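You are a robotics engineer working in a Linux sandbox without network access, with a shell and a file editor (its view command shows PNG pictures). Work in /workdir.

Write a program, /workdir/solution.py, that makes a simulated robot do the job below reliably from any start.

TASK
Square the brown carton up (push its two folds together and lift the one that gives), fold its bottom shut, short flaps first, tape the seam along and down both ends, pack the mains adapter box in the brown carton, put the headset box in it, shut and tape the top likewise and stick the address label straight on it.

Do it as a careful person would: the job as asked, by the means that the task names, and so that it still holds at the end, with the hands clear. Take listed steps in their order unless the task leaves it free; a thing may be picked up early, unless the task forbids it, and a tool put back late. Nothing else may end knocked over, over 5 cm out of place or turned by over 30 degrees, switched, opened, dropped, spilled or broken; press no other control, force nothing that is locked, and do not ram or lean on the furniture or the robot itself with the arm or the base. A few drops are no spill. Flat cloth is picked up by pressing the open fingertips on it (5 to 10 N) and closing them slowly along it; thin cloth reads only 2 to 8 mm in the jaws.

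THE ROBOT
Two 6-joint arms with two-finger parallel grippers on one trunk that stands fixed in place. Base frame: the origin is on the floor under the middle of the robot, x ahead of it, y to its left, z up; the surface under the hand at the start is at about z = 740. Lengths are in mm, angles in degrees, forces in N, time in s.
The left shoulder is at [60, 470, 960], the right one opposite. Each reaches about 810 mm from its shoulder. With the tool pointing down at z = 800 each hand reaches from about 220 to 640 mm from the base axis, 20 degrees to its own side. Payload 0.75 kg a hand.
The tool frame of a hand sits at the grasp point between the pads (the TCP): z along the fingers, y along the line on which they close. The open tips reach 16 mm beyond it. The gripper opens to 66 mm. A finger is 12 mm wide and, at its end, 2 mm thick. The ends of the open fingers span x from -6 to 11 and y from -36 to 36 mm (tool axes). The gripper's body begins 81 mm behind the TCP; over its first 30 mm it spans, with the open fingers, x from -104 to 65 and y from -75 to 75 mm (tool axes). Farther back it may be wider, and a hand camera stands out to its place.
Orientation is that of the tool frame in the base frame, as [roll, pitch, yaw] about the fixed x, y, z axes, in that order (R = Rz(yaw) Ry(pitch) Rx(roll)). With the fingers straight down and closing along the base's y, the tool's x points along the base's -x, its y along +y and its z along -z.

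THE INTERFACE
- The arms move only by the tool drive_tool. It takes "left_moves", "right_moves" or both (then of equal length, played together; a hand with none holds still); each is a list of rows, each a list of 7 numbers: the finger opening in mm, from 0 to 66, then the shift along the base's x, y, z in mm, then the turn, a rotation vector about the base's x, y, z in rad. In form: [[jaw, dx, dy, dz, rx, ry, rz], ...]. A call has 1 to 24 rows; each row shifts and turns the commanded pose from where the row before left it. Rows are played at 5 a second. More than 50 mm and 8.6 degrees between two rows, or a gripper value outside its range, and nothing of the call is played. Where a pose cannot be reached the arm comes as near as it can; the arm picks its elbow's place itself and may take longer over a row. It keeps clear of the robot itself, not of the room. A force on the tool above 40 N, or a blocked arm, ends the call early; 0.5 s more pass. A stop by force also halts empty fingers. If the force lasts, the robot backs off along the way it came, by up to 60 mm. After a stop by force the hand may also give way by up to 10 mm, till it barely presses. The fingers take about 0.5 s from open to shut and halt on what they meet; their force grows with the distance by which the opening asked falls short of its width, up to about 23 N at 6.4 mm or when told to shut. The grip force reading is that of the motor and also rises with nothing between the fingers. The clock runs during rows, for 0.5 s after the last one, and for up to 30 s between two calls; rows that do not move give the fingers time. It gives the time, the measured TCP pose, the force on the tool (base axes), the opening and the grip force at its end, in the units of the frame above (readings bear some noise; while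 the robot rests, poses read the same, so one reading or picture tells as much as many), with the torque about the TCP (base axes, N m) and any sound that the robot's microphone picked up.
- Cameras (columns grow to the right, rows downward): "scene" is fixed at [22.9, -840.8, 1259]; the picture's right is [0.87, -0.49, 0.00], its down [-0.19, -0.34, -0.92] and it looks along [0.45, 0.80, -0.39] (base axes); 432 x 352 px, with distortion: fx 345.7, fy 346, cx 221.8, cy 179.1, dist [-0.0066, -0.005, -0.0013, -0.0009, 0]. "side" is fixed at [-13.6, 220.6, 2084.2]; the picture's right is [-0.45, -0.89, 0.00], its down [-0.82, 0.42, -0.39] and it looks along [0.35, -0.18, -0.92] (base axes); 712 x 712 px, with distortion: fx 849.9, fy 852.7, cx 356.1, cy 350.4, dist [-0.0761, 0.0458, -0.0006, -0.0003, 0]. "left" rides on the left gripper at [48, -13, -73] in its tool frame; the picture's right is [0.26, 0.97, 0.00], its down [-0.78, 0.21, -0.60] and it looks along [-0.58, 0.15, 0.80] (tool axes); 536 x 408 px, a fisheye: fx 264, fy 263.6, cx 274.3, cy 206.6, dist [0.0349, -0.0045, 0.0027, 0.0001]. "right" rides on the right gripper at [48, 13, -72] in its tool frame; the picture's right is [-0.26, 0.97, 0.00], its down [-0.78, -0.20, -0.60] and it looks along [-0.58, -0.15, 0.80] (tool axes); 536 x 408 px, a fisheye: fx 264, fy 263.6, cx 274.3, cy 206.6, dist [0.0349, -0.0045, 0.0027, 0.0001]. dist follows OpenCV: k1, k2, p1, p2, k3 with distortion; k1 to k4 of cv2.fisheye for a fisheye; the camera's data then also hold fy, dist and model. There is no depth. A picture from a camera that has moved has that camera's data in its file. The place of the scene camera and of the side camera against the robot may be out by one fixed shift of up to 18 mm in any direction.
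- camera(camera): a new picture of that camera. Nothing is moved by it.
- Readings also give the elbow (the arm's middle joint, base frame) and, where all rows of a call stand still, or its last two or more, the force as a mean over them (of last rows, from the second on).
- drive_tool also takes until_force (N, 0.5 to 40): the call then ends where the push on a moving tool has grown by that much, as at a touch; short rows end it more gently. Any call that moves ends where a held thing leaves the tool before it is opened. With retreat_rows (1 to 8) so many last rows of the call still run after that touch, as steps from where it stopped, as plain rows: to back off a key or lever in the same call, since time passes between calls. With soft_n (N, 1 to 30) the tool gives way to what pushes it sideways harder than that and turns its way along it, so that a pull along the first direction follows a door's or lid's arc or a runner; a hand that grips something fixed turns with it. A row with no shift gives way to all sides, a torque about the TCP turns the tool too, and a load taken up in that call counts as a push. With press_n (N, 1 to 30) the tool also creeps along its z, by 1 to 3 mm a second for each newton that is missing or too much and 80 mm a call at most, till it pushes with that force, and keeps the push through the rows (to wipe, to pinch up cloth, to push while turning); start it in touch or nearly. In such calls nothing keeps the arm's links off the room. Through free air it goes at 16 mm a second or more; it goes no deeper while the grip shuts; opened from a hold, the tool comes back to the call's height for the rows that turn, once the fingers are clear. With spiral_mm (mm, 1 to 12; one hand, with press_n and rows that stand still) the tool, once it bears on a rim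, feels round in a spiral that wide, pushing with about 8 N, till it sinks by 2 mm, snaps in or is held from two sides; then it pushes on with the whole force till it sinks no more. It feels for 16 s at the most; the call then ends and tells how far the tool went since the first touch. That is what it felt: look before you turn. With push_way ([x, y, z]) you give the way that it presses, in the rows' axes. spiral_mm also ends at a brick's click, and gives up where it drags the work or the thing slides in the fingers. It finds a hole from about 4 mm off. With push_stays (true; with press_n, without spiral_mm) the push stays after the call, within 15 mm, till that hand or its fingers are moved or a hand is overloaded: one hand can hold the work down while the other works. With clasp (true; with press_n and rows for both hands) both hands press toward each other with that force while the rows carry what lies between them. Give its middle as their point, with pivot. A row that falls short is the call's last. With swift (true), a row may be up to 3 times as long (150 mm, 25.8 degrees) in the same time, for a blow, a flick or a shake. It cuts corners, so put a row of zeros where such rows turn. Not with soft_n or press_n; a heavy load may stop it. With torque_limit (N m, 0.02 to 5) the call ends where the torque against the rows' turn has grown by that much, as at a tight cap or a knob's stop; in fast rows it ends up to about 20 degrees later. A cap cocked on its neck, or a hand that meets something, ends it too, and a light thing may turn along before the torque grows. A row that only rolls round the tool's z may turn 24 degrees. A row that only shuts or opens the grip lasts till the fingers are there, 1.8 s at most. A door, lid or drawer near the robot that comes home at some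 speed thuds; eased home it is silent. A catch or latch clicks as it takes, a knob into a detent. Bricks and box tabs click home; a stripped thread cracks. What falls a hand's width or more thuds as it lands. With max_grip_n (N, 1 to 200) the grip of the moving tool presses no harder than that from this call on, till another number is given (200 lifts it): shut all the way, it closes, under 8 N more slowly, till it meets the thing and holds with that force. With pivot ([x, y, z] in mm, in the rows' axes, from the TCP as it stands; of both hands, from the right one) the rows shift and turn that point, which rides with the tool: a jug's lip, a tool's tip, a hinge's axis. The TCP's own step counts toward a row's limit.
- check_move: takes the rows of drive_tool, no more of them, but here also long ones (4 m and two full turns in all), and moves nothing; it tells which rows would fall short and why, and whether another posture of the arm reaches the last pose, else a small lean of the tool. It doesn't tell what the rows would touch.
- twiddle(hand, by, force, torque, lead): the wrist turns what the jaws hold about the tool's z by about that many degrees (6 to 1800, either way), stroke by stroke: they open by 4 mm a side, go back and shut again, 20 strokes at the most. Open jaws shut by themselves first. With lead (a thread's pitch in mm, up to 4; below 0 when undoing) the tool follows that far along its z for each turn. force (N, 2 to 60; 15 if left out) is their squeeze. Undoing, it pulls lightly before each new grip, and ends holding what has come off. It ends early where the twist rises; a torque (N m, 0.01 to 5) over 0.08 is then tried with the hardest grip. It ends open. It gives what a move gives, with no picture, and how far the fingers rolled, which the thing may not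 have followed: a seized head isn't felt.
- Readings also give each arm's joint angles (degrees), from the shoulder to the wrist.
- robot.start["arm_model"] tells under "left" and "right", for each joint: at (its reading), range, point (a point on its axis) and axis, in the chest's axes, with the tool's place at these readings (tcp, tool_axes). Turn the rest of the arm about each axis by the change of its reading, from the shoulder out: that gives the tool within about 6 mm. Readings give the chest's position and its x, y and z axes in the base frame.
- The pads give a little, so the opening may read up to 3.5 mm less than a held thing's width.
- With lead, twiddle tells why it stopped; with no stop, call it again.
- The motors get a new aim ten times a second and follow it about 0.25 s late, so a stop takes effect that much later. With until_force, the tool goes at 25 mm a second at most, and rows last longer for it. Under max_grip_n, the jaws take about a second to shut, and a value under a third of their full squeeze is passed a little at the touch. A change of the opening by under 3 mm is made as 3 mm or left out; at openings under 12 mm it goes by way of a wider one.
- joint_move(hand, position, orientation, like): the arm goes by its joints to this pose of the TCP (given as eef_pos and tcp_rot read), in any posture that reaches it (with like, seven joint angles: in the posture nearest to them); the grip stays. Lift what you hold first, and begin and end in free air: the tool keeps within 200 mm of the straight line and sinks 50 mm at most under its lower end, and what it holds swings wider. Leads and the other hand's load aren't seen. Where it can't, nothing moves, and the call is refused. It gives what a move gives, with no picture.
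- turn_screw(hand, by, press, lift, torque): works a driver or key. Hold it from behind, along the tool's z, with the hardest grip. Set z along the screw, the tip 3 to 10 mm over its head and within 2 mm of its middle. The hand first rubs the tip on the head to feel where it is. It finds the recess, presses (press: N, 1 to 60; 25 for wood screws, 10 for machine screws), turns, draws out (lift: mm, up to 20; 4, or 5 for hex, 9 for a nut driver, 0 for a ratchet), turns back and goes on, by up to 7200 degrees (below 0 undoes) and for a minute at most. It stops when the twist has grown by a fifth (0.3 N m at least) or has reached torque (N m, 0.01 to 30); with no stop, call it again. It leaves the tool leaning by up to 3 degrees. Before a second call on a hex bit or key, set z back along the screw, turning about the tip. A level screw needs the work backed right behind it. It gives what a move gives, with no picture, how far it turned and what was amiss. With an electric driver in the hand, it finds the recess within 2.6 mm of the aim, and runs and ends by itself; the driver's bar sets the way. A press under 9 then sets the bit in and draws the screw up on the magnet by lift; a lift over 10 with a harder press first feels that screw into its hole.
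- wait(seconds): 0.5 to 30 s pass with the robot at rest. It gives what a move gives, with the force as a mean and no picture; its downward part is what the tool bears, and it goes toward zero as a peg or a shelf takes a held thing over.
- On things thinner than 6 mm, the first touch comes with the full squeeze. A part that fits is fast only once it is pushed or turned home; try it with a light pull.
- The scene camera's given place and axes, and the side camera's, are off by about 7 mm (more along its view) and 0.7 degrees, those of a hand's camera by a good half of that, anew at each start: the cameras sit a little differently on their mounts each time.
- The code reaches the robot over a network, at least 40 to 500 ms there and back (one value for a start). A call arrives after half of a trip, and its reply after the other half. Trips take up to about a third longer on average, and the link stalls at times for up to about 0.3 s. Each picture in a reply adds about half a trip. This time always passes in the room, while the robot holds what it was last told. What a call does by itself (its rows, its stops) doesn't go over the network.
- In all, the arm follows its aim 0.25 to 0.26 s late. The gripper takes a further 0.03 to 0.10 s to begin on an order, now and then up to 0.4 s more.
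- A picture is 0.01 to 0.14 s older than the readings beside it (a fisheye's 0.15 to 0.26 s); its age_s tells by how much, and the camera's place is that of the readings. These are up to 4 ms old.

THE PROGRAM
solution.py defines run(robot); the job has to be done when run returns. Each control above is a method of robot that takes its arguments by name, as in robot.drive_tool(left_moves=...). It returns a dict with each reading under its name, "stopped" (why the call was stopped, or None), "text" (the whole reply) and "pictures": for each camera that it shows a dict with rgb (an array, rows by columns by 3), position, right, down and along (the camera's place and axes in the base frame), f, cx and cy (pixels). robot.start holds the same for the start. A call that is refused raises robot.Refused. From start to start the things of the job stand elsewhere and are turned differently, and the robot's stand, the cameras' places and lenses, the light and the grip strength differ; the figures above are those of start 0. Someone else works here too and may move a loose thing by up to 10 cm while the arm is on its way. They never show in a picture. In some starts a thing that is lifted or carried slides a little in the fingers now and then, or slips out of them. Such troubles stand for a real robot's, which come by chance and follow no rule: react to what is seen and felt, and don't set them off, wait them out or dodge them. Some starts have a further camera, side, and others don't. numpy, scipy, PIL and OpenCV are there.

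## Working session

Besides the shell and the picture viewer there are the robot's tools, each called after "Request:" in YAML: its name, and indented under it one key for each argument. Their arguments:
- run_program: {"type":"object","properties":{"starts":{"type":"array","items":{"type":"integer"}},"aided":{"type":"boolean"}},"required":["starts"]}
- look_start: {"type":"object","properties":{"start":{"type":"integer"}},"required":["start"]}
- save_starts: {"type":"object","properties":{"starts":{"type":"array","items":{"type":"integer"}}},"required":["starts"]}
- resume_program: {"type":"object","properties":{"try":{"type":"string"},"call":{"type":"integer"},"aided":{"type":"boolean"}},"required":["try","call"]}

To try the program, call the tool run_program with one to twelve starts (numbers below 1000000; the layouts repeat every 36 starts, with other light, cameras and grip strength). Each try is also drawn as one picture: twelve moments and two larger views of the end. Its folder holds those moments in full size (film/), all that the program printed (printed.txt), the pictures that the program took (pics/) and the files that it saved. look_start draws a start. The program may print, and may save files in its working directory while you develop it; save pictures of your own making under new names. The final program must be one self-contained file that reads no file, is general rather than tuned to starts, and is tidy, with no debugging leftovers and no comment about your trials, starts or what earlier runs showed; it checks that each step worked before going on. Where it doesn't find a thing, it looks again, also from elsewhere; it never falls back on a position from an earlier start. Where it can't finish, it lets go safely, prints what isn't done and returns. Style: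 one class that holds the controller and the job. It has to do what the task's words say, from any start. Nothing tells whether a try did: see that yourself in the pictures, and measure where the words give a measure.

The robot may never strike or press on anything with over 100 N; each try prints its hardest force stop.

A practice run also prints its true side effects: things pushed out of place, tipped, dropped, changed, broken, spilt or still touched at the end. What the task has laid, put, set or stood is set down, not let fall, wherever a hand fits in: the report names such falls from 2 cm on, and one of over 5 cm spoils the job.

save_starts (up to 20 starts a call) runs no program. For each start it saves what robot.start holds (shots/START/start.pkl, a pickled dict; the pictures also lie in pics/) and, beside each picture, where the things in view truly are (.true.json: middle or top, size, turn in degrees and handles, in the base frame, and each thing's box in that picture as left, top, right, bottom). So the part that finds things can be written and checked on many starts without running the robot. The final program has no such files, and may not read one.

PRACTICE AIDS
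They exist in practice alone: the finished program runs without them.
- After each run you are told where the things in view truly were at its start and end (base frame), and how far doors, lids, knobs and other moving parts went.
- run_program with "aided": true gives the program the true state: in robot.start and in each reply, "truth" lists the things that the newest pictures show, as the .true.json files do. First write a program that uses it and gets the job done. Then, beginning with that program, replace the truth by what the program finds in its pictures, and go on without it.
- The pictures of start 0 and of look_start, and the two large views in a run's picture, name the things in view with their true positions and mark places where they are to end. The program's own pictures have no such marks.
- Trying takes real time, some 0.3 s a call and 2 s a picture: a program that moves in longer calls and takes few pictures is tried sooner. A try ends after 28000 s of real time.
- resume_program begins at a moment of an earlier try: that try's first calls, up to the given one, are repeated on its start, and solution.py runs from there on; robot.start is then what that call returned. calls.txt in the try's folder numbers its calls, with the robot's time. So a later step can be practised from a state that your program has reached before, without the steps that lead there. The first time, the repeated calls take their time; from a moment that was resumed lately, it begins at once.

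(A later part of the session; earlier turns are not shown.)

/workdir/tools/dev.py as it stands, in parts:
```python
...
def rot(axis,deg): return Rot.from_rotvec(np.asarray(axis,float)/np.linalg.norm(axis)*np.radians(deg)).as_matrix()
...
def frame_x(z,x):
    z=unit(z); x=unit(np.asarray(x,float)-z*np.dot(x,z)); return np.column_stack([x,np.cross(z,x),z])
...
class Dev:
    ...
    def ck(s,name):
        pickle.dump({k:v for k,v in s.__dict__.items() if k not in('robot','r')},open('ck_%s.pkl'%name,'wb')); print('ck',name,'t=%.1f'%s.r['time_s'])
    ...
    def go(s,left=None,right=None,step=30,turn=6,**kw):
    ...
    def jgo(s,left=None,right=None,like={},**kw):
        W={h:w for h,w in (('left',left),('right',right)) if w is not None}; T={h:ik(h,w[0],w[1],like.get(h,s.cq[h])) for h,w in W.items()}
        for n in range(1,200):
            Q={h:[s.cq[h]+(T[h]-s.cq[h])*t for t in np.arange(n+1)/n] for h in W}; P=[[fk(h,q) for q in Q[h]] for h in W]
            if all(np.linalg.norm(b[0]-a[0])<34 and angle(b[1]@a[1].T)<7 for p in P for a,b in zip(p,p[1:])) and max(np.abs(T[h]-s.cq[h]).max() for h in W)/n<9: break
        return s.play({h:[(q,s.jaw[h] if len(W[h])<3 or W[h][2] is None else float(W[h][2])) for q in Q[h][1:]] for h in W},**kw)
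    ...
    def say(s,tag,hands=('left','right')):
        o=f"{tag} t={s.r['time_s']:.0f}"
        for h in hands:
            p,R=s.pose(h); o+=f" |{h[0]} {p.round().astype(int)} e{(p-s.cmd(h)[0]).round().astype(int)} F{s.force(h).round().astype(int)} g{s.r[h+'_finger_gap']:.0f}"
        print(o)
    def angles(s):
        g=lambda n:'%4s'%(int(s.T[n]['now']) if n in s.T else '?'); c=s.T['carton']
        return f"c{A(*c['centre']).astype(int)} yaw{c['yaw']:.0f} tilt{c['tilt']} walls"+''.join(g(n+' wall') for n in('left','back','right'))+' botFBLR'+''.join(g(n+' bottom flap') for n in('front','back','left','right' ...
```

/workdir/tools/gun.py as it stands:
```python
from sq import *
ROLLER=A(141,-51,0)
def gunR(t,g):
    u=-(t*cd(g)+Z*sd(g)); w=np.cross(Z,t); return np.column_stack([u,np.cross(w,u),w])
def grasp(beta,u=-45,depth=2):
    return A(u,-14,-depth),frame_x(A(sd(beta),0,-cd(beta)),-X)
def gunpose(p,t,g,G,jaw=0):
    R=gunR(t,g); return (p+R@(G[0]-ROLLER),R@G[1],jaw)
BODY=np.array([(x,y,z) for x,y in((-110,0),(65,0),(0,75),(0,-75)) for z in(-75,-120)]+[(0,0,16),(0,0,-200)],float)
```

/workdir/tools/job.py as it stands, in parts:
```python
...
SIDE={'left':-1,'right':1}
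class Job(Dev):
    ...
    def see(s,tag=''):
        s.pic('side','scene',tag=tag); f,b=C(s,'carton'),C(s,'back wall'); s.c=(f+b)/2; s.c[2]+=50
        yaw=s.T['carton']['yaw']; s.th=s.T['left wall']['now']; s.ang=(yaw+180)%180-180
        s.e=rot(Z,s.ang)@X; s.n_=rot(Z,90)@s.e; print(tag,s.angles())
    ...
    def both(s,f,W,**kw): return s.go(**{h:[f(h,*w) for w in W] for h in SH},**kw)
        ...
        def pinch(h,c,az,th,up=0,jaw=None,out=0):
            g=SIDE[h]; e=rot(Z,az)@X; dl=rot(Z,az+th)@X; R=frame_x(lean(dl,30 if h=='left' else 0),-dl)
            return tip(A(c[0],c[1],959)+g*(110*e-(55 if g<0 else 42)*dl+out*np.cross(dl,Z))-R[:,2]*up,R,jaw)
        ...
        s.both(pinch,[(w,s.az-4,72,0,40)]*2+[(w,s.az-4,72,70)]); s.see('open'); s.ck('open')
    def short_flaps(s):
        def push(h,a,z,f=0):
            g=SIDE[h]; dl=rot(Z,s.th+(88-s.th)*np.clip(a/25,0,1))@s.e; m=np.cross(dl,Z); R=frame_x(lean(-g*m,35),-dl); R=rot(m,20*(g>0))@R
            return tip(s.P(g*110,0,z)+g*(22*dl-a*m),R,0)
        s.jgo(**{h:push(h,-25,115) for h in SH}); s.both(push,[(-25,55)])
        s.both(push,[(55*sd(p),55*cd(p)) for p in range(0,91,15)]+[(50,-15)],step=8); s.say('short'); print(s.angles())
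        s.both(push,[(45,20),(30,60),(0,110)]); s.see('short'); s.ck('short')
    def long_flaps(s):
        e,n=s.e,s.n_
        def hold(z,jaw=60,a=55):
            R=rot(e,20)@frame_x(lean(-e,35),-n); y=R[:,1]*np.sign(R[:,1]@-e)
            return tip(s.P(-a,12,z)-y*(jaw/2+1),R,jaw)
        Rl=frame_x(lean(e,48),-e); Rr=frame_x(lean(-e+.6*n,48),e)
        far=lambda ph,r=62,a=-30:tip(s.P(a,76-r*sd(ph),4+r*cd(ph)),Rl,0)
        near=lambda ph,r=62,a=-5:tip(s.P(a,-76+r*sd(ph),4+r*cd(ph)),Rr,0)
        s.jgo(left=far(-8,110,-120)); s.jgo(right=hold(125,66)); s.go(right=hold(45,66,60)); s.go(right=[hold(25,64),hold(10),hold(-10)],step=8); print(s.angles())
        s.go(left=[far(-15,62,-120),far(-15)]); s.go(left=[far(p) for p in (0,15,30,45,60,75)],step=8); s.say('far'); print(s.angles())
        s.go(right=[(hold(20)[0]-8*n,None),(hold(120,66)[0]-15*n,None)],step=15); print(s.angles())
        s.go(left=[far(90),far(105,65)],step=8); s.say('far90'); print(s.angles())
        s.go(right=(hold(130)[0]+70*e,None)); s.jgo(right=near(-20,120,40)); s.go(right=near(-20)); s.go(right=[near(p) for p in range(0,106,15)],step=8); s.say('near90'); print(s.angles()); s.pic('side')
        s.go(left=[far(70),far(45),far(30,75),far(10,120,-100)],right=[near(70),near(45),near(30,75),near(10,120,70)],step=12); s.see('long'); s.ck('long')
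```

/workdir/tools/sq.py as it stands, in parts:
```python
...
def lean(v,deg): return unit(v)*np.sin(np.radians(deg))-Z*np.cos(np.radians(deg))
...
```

View /workdir/runs/038_start17/film.png

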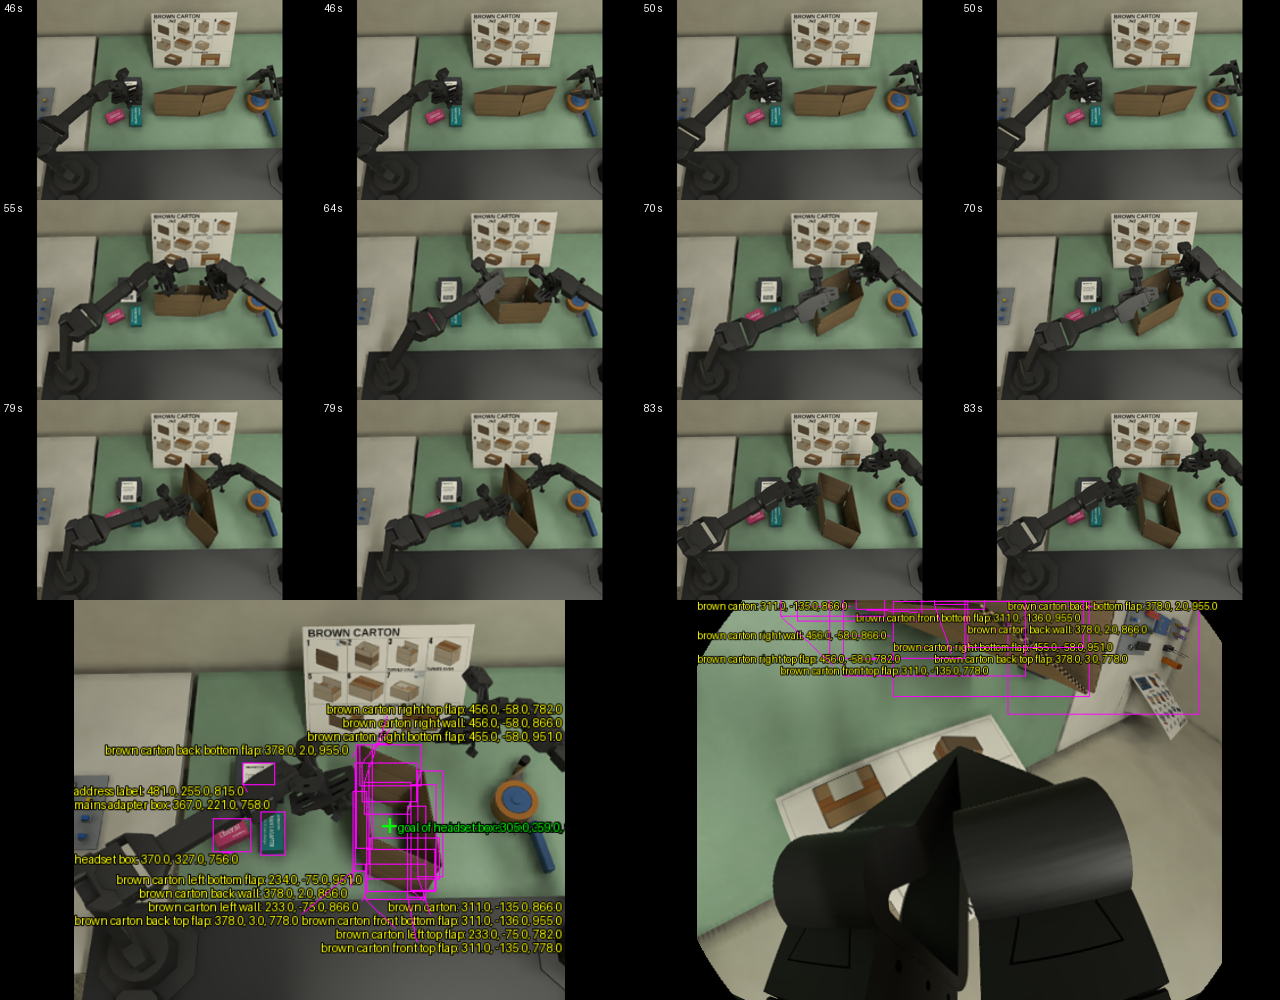

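```bash
cd /workdir; ls runs/038_start17/film; tail -12 runs/038_start17/calls.txt
```

```text
00_46s.png
01_46s.png
02_50s.png
03_50s.png
04_55s.png
05_64s.png
06_70s.png
07_70s.png
08_79s.png
09_79s.png
10_83s.png
11_83s.png
31 63.9 s drive_tool
32 65.0 s drive_tool
33 67.5 s drive_tool
34 69.6 s drive_tool
35 69.9 s camera
36 70.4 s camera
37 73.0 s drive_tool
38 74.5 s drive_tool
39 79.4 s drive_tool
40 81.9 s drive_tool
41 82.2 s camera
42 82.8 s camera
```

```bash
cd /workdir
python3 - <<'E'
s=open('tools/job.py').read()
i=s.index('    def short_flaps'); j=s.index('    def long_flaps')
s=s[:i]+'''    def short_flaps(s):
        e,n=s.e,s.n_; front=s.c-75*rot(Z,s.th)@e; s.c=front+76*n; th0=s.th
        Rp=frame_x(lean(e,32),-e); pinch=lambda up,jaw:tip(front-15*e+50*Z-up*Rp[:,2],Rp,jaw)
        def push(h,a,z,th=90,at=72):
            g=SIDE[h]; dl=rot(Z,th)@e; m=np.cross(dl,Z); R=rot(m,20*(g>0))@frame_x(lean(-g*m,42 if g>0 else 35),-dl)
            return tip(front+g*(110*e-a*m)+at*dl+z*Z,R,0)
        arc=lambda p,r=56:(r*sd(p),r*cd(p))
        s.jgo(left=pinch(80,50),right=push('right',-25,115,th0,60)); s.go(left=[pinch(0,50),pinch(0,0),pinch(0,0)],right=[push('right',-25,56,th0,60)]*3,step=15)
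        s.go(right=[push('right',0,56,th0,60),push('right',5,56,90,60)],step=8); print(s.angles())
        s.go(right=[push('right',*arc(p),90,60) for p in (15,30)],step=8); print(s.angles())
        s.go(right=[push('right',*arc(p),90,64) for p in (45,60,75,90,100,80,62)],step=8); s.say('right'); print(s.angles())
        s.go(left=[pinch(0,40),pinch(0,40),pinch(75,40)]); s.jgo(left=push('left',-30,115)); s.go(left=push('left',-25,56))
        s.go(left=[push('left',*arc(p)) for p in (0,15,30,45,62)],step=8); s.say('left'); print(s.angles())
        s.both(push,[arc(p) for p in (75,90,105)],step=8); s.say('short'); print(s.angles())
        s.both(push,[arc(70),(35,60),(0,110)]); s.see('short'); s.ck('short')
'''+s[j:]
open('tools/job.py','w').write(s)
E
cat > solution.py <<'E'
import sys; sys.path.insert(0,'/workdir/tools')
from job import *
def run(robot):
    d=Job(robot,load=('038','open')); d.see('open')
    d.short_flaps(); d.long_flaps()
E
python3 tools/dry.py 320 390 455
```

```text
320 left [ 52.  -9.  61. -27.   9. -26.] [ 76.  27. 118.  22.  82. 101.]
320 right [  26.  -23.   72.    4.   33. -144.] [ 50.  19. 130.  73.  90.  29.]
390 left [ 43.  -3.  61. -27.  12. -43.] [ 67.  27. 111.  34.  82.  85.]
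390 right [  21.  -12.   71.    4.   40. -141.] [ 41.  28. 121.  65.  90.  29.]
455 left [ 37.   4.  60. -26.  19. -49.] [ 66.  33. 102.  37.  82.  75.]
455 right [  18.   -1.   57.    4.   46. -137.] [ 39.  37. 109.  59.  91.  29.]
```

```bash
cd /workdir && cat solution.py && wc -l tools/*.py
```

```text
import sys; sys.path.insert(0,'/workdir/tools')
from job import *
def run(robot):
    d=Job(robot,load=('038','open')); d.see('open')
    d.short_flaps(); d.long_flaps()
  162 tools/dev.py
  144 tools/dev_old.py
   30 tools/dry.py
   21 tools/e1.py
   42 tools/e2.py
   31 tools/e3.py
    9 tools/gun.py
   51 tools/job.py
   19 tools/kfit.py
   17 tools/lib0.py
   11 tools/rect.py
   23 tools/servo.py
   11 tools/show.py
   92 tools/sq.py
  663 total
```

```bash
cd /workdir && cat tools/dev.py
```

```text
import numpy as np, cv2, pickle, os, json
from scipy.spatial.transform import Rotation as Rot
np.set_printoptions(precision=1,suppress=True,linewidth=200)
A=lambda *a: np.array(a,float)
X,Y,Z=np.eye(3)
def rot(axis,deg): return Rot.from_rotvec(np.asarray(axis,float)/np.linalg.norm(axis)*np.radians(deg)).as_matrix()
def unit(v): v=np.asarray(v,float); return v/np.linalg.norm(v)
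def frame(z,y):
    z=unit(z); y=unit(np.asarray(y,float)-z*np.dot(y,z)); return np.column_stack([np.cross(y,z),y,z])
def frame_x(z,x):
    z=unit(z); x=unit(np.asarray(x,float)-z*np.dot(x,z)); return np.column_stack([x,np.cross(z,x),z])
DOWN=np.diag([-1.,1,-1])
SH={'left':A(60,470,960),'right':A(60,-470,960)}
SG={'left':-1,'right':1}
LO=A(-175,-104,2,-175,-105,-175); HI=A(175,70,178,175,126,175)
def fk(h,q,full=False):
    s=SG[h]; R1=rot(Z,s*q[0]); el=SH[h]+R1@rot(Y,q[1])@A(60,0,300)
    R3=R1@rot(Y,q[1]+q[2]); w=el+R3[:,2]*300
    R=R3@rot(Z,s*q[3])@rot(Y,q[4])@rot(Z,s*q[5]); p=w+R[:,2]*199.7
    return (p,R,el,w) if full else (p,R)
def ik(h,p,R,like=None,both=False):
    s=SG[h]; w=p-R[:,2]*199.7-SH[h]; az=np.degrees(np.arctan2(w[1],w[0])); r=np.hypot(w[0],w[1]); d=np.linalg.norm(w); a=305.94;b=300
    if d>a+b: return None
    base=np.degrees(np.arctan2(r,w[2])); al=np.degrees(np.arccos((a*a+d*d-b*b)/(2*a*d))); be=np.degrees(np.arccos((b*b+d*d-a*a)/(2*b*d)))
    q2=base-al-11.31; q3=base+be-q2
    M=(rot(Z,az)@rot(Y,q2+q3)).T@R; out=[]
    for sg in (1,-1):
        q5=sg*np.degrees(np.arccos(np.clip(M[2,2],-1,1))); q4=np.degrees(np.arctan2(sg*M[1,2],sg*M[0,2])); q6=np.degrees(np.arctan2(sg*M[2,1],-sg*M[2,0]))
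        out.append(A(s*az,q2,q3,s*q4,q5,s*q6))
    if both: return out
    if like is None: return out[0]
    return min(out,key=lambda q:np.abs(q-like).sum())
def margin(q): return -99 if q is None else float(np.minimum(q-LO,HI-q).min())
def project(c,P):
    P=np.atleast_2d(P)-c['position']; x=P@c['right']; y=P@c['down']; z=P@c['along']; k=c['dist']
    if c['model']=='fisheye':
        r=np.hypot(x,y)+1e-9; t=np.arctan2(r,z); t2=t*t; td=t*(1+t2*(k[0]+t2*(k[1]+t2*(k[2]+t2*k[3])))); u,v=x/r*td,y/r*td
    else:
        x=x/z;y=y/z; r2=x*x+y*y; g=1+r2*(k[0]+r2*(k[1]+r2*k[4])); u=x*g+2*k[2]*x*y+k[3]*(r2+2*x*x); v=y*g+k[2]*(r2+2*y*y)+2*k[3]*x*y
    return np.stack([c['cx']+c['f']*u,c['cy']+c['fy']*v],-1)
def rays(c,uv):
    uv=np.atleast_2d(uv).astype(float); u=(uv[:,0]-c['cx'])/c['f']; v=(uv[:,1]-c['cy'])/c['fy']; k=c['dist']
    if c['model']=='fisheye':
        td=np.hypot(u,v)+1e-9; t=td.copy()
        for _ in range(8): t2=t*t; t=td/(1+t2*(k[0]+t2*(k[1]+t2*(k[2]+t2*k[3]))))
        d=np.stack([u/td*np.sin(t),v/td*np.sin(t),np.cos(t)],-1)
    else:
        x,y=u.copy(),v.copy()
        for _ in range(8):
            r2=x*x+y*y; g=1+r2*(k[0]+r2*(k[1]+r2*k[4])); x,y=(u-2*k[2]*x*y-k[3]*(r2+2*x*x))/g,(v-k[2]*(r2+2*y*y)-2*k[3]*x*y)/g
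        d=np.stack([x,y,np.ones_like(x)],-1); d/=np.linalg.norm(d,axis=1)[:,None]
    return d@np.array([c['right'],c['down'],c['along']])
def onplane(c,uv,z):
    d=rays(c,uv); return c['position']+d*((z-c['position'][2])/d[:,2])[:,None]
def ortho(c,x0,x1,y0,y1,z,res=1.):
    xs=np.arange(x1,x0,-res); ys=np.arange(y1,y0,-res); XX,YY=np.meshgrid(xs,ys,indexing='ij')
    P=np.stack([XX,YY,np.full_like(XX,z)],-1).reshape(-1,3); uv=project(c,P); uv[(P-c['position'])@c['along']<1]=-9
    return cv2.remap(c['rgb'],uv.reshape(*XX.shape,2).astype(np.float32),None,cv2.INTER_CUBIC)
def watchdog(limit):
    import threading,sys
    def end(): print('WATCHDOG'); sys.stdout.flush(); os._exit(3)
    t=threading.Timer(limit,end); t.daemon=True; t.start()
OFF17={'left':A(.95,-.03,.32,-.84,-2.1,2.24),'right':A(.49,-.11,.22,-4.19,1.65,-.78)}
def slerp(Ra,Rb,t): return Rot.from_rotvec(Rot.from_matrix(Rb@Ra.T).as_rotvec()*t).as_matrix()@Ra
def grav(h,q):
    p,R,el,w=fk(h,q,True); s=SG[h]; R1=rot(Z,s*q[0]); R3=R1@rot(Y,q[1]+q[2]); R4=R3@rot(Z,s*q[3])
    ax=[s*Z,R1[:,1],R1[:,1],s*R3[:,2],R4[:,1],s*R[:,2]]; pt=[SH[h],SH[h],el,w,w,w]; c=w+R[:,2]*80
    return np.array([sum(m*np.cross(P-pt[j],-Z)@ax[j]/100 for m,P,jm in((1.,el,1),(.6,w,2),(.9,c,5)) if j<=jm) for j in range(6)])
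def jac(h,q):
    p,R,el,w=fk(h,q,True); s=SG[h]; R1=rot(Z,s*q[0]); R3=R1@rot(Y,q[1]+q[2]); R4=R3@rot(Z,s*q[3])
    ax=[s*Z,R1[:,1],R1[:,1],s*R3[:,2],R4[:,1],s*R[:,2]]; pt=[SH[h],SH[h],el,w,w,w]
    return np.array([np.r_[np.cross(a,p-c)/1000,a] for a,c in zip(ax,pt)]).T
def servo(h,q,lean):
    G=grav(h,q); return lean*(A(.32,.2,.28,.15,.15,.33)+abs(G)*A(0,.058,.055,0,0,0))-G*A(0,.13,.12,.6,.6,0)
def rotvec(R): return Rot.from_matrix(R).as_rotvec()
def angle(R): return np.degrees(np.linalg.norm(rotvec(R)))
class Dev:
    def __init__(s,robot,off=None,limit=420,load=None):
        watchdog(limit)
        s.robot=robot; s.r=robot.start; s.cq={}; s.jaw={}; s.T={}; s.n=0; s.off=off or {h:np.zeros(6) for h in SH}
        s.sent={}; s.lean={h:np.zeros(6) for h in SH}; s.bias={h:np.zeros(6) for h in SH}
        if load:
            import glob
            S=pickle.load(open(glob.glob('/workdir/runs/%s*/ck_%s.pkl'%load)[0],'rb')); s.__dict__.update(S); s.take(robot.start); return
        s.take(robot.start)
        for h in SH: s.sync(h); s.jaw[h]=66. if s.r[h+'_finger_gap']>62 else 0.
    def ck(s,name):
        pickle.dump({k:v for k,v in s.__dict__.items() if k not in('robot','r')},open('ck_%s.pkl'%name,'wb')); print('ck',name,'t=%.1f'%s.r['time_s'])
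    def take(s,r):
        if 'left_eef_pos' in r: s.r=r
        for t in r.get('truth') or []: s.T[t['name'].replace('brown carton ','').replace('brown ','')]=t
    def sync(s,h):
        s.cq[h]=q=s.q(h); s.lean[h]=np.zeros(6); s.bias[h]=np.zeros(6); s.sent[h]=fk(h,q-s.off[h]+servo(h,q,0))
    def q(s,h): return np.delete(A(*s.r[h+'_joint angles']),2)+s.off[h]
    def pose(s,h): return fk(h,s.q(h))
    def cmd(s,h): return fk(h,s.cq[h])
    def force(s,h): return A(*s.r[h+'_ft_force'])
    def pic(s,*cams,tag=''):
        out=[]
        for c in cams:
            r=s.robot.camera(camera=c); s.take(r); p=r['pictures'][c]; out.append(p)
            s.n+=1; pickle.dump(dict(p=p,r={k:v for k,v in s.r.items() if k not in('pictures','truth')},T=dict(s.T),cam=c),open(f'p{s.n:03d}_{tag}_{c}.pkl','wb'))
        return out
    def go(s,left=None,right=None,step=30,turn=6,**kw):
        W={h:w for h,w in (('left',left),('right',right)) if w is not None}
        W={h:(w if isinstance(w,list) else [w]) for h,w in W.items()}
        cur={h:s.cmd(h) for h in W}; Q={h:[(s.cq[h],s.jaw[h])] for h in W}
        for i in range(len(next(iter(W.values())))):
            D={}; J={}
            for h in W:
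                w=tuple(W[h][i])+(None,)*3; p=cur[h][0] if w[0] is None else np.asarray(w[0],float); R=cur[h][1] if w[1] is None else w[1]
                J[h]=Q[h][-1][1] if w[2] is None else float(w[2]); D[h]=(cur[h],(p,R)); cur[h]=(p,R)
            n=max(1,*[int(np.ceil(max(np.linalg.norm(b[0]-a[0])/min(step,34),angle(b[1]@a[1].T)/min(turn,7))-1e-6)) for a,b in D.values()])
            for h,(a,b) in D.items():
                for t in np.arange(1,n+1)/n:
                    q=ik(h,a[0]+(b[0]-a[0])*t,slerp(a[1],b[1],t),Q[h][-1][0])
                    if q is None or margin(q-s.off[h])<0 or np.abs(q-Q[h][-1][0]).max()>60: raise RuntimeError(f'{h} unreachable wp{i} t{t:.2f} {b[0]} q={q} from {Q[h][-1][0]}')
                    Q[h].append((q,J[h]))
        return s.play({h:Q[h][1:] for h in W},**kw)
    def jgo(s,left=None,right=None,like={},**kw):
        W={h:w for h,w in (('left',left),('right',right)) if w is not None}; T={h:ik(h,w[0],w[1],like.get(h,s.cq[h])) for h,w in W.items()}
        for n in range(1,200):
            Q={h:[s.cq[h]+(T[h]-s.cq[h])*t for t in np.arange(n+1)/n] for h in W}; P=[[fk(h,q) for q in Q[h]] for h in W]
            if all(np.linalg.norm(b[0]-a[0])<34 and angle(b[1]@a[1].T)<7 for p in P for a,b in zip(p,p[1:])) and max(np.abs(T[h]-s.cq[h]).max() for h in W)/n<9: break
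        return s.play({h:[(q,s.jaw[h] if len(W[h])<3 or W[h][2] is None else float(W[h][2])) for q in Q[h][1:]] for h in W},**kw)
    def play(s,Q,**kw):
        N=len(next(iter(Q.values())))
        for i in range(0,N,24):
            rows={h:[] for h in Q}
            for h in Q:
                for q,jaw in Q[h][i:i+24]:
                    s.lean[h]=np.clip(s.lean[h]+(q-s.cq[h])/.1,-1,1); s.cq[h]=q; s.jaw[h]=jaw
                    p,R=fk(h,q-s.off[h]+s.bias[h]+servo(h,q,s.lean[h])); p0,R0=s.sent[h]; v=rotvec(R@R0.T); v*=min(1,.149/(np.linalg.norm(v)+1e-9)); dp=(p-p0)*min(1,49.5/(np.linalg.norm(p-p0)+1e-9))
                    rows[h].append([jaw,*map(float,dp),*map(float,v)]); s.sent[h]=p0+dp,Rot.from_rotvec(v).as_matrix()@R0
            r=s.robot.drive_tool(**{h+'_moves':rows[h] for h in Q},**kw); s.take(r)
            with open('servo.log','ab') as f: pickle.dump({h:(s.cq[h],ik(h,*s.sent[h],s.cq[h])+s.off[h],s.q(h),s.force(h),A(*r[h+'_torque'])) for h in Q},f)
            extra={k:v for k,v in r.items() if k not in s.robot.start and k!='truth' and 'joints allow' not in k and 'mean force' not in k}
            if r['stopped'] or extra: print('  !',str(r['stopped'] or extra)[:170])
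            if r['stopped'] or any('out of reach' in k for k in extra):
                for h in Q: s.sync(h)
                return r['stopped'] or 'short'
    def one(s,h,*w,**kw): return s.go(**{h:list(w[0]) if isinstance(w[0],list) else w},**kw)
    def by(s,h,d,jaw=None,**kw): return s.go(**{h:(s.cmd(h)[0]+np.asarray(d,float),None,jaw)},**kw)
    def trim(s,*hs):
        for h in hs:
            e=s.cq[h]-s.q(h); e[abs(e)<.12]=0; s.bias[h]=s.bias[h]+e; s.lean[h]=np.where(e!=0,np.sign(e),s.lean[h])
        s.play({h:[(s.cq[h],s.jaw[h])] for h in hs})
    def grip(s,h,jaw,**kw): return s.go(**{h:[(None,None,jaw)]*3},**kw)
    def wait(s,t): s.take(s.robot.wait(seconds=t))
    def jm(s,h,p=None,R=None,like=None):
        q=s.cq[h] if p is None else ik(h,p,R,s.cq[h] if like is None else like); s.lean[h]=np.clip((q-s.cq[h])/.1,-1,1); s.bias[h]=np.zeros(6)
        qc=q-s.off[h]+servo(h,q,s.lean[h]); s.sent[h]=p,R=fk(h,qc)
        r=s.robot.joint_move(hand=h,position=[float(v) for v in p],orientation=[float(v) for v in Rot.from_matrix(R).as_euler('xyz',degrees=True)],like=[float(v) for v in np.insert(qc,2,0)]); s.take(r); s.cq[h]=q
        if r['stopped']: print('  !',r['stopped'])
    def say(s,tag,hands=('left','right')):
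        o=f"{tag} t={s.r['time_s']:.0f}"
        for h in hands:
            p,R=s.pose(h); o+=f" |{h[0]} {p.round().astype(int)} e{(p-s.cmd(h)[0]).round().astype(int)} F{s.force(h).round().astype(int)} g{s.r[h+'_finger_gap']:.0f}"
        print(o)
    def angles(s):
        g=lambda n:'%4s'%(int(s.T[n]['now']) if n in s.T else '?'); c=s.T['carton']
        return f"c{A(*c['centre']).astype(int)} yaw{c['yaw']:.0f} tilt{c['tilt']} walls"+''.join(g(n+' wall') for n in('left','back','right'))+' botFBLR'+''.join(g(n+' bottom flap') for n in('front','back','left','right'))+' top'+''.join(g(n+' top flap') for n in('front','back','left','right'))
```

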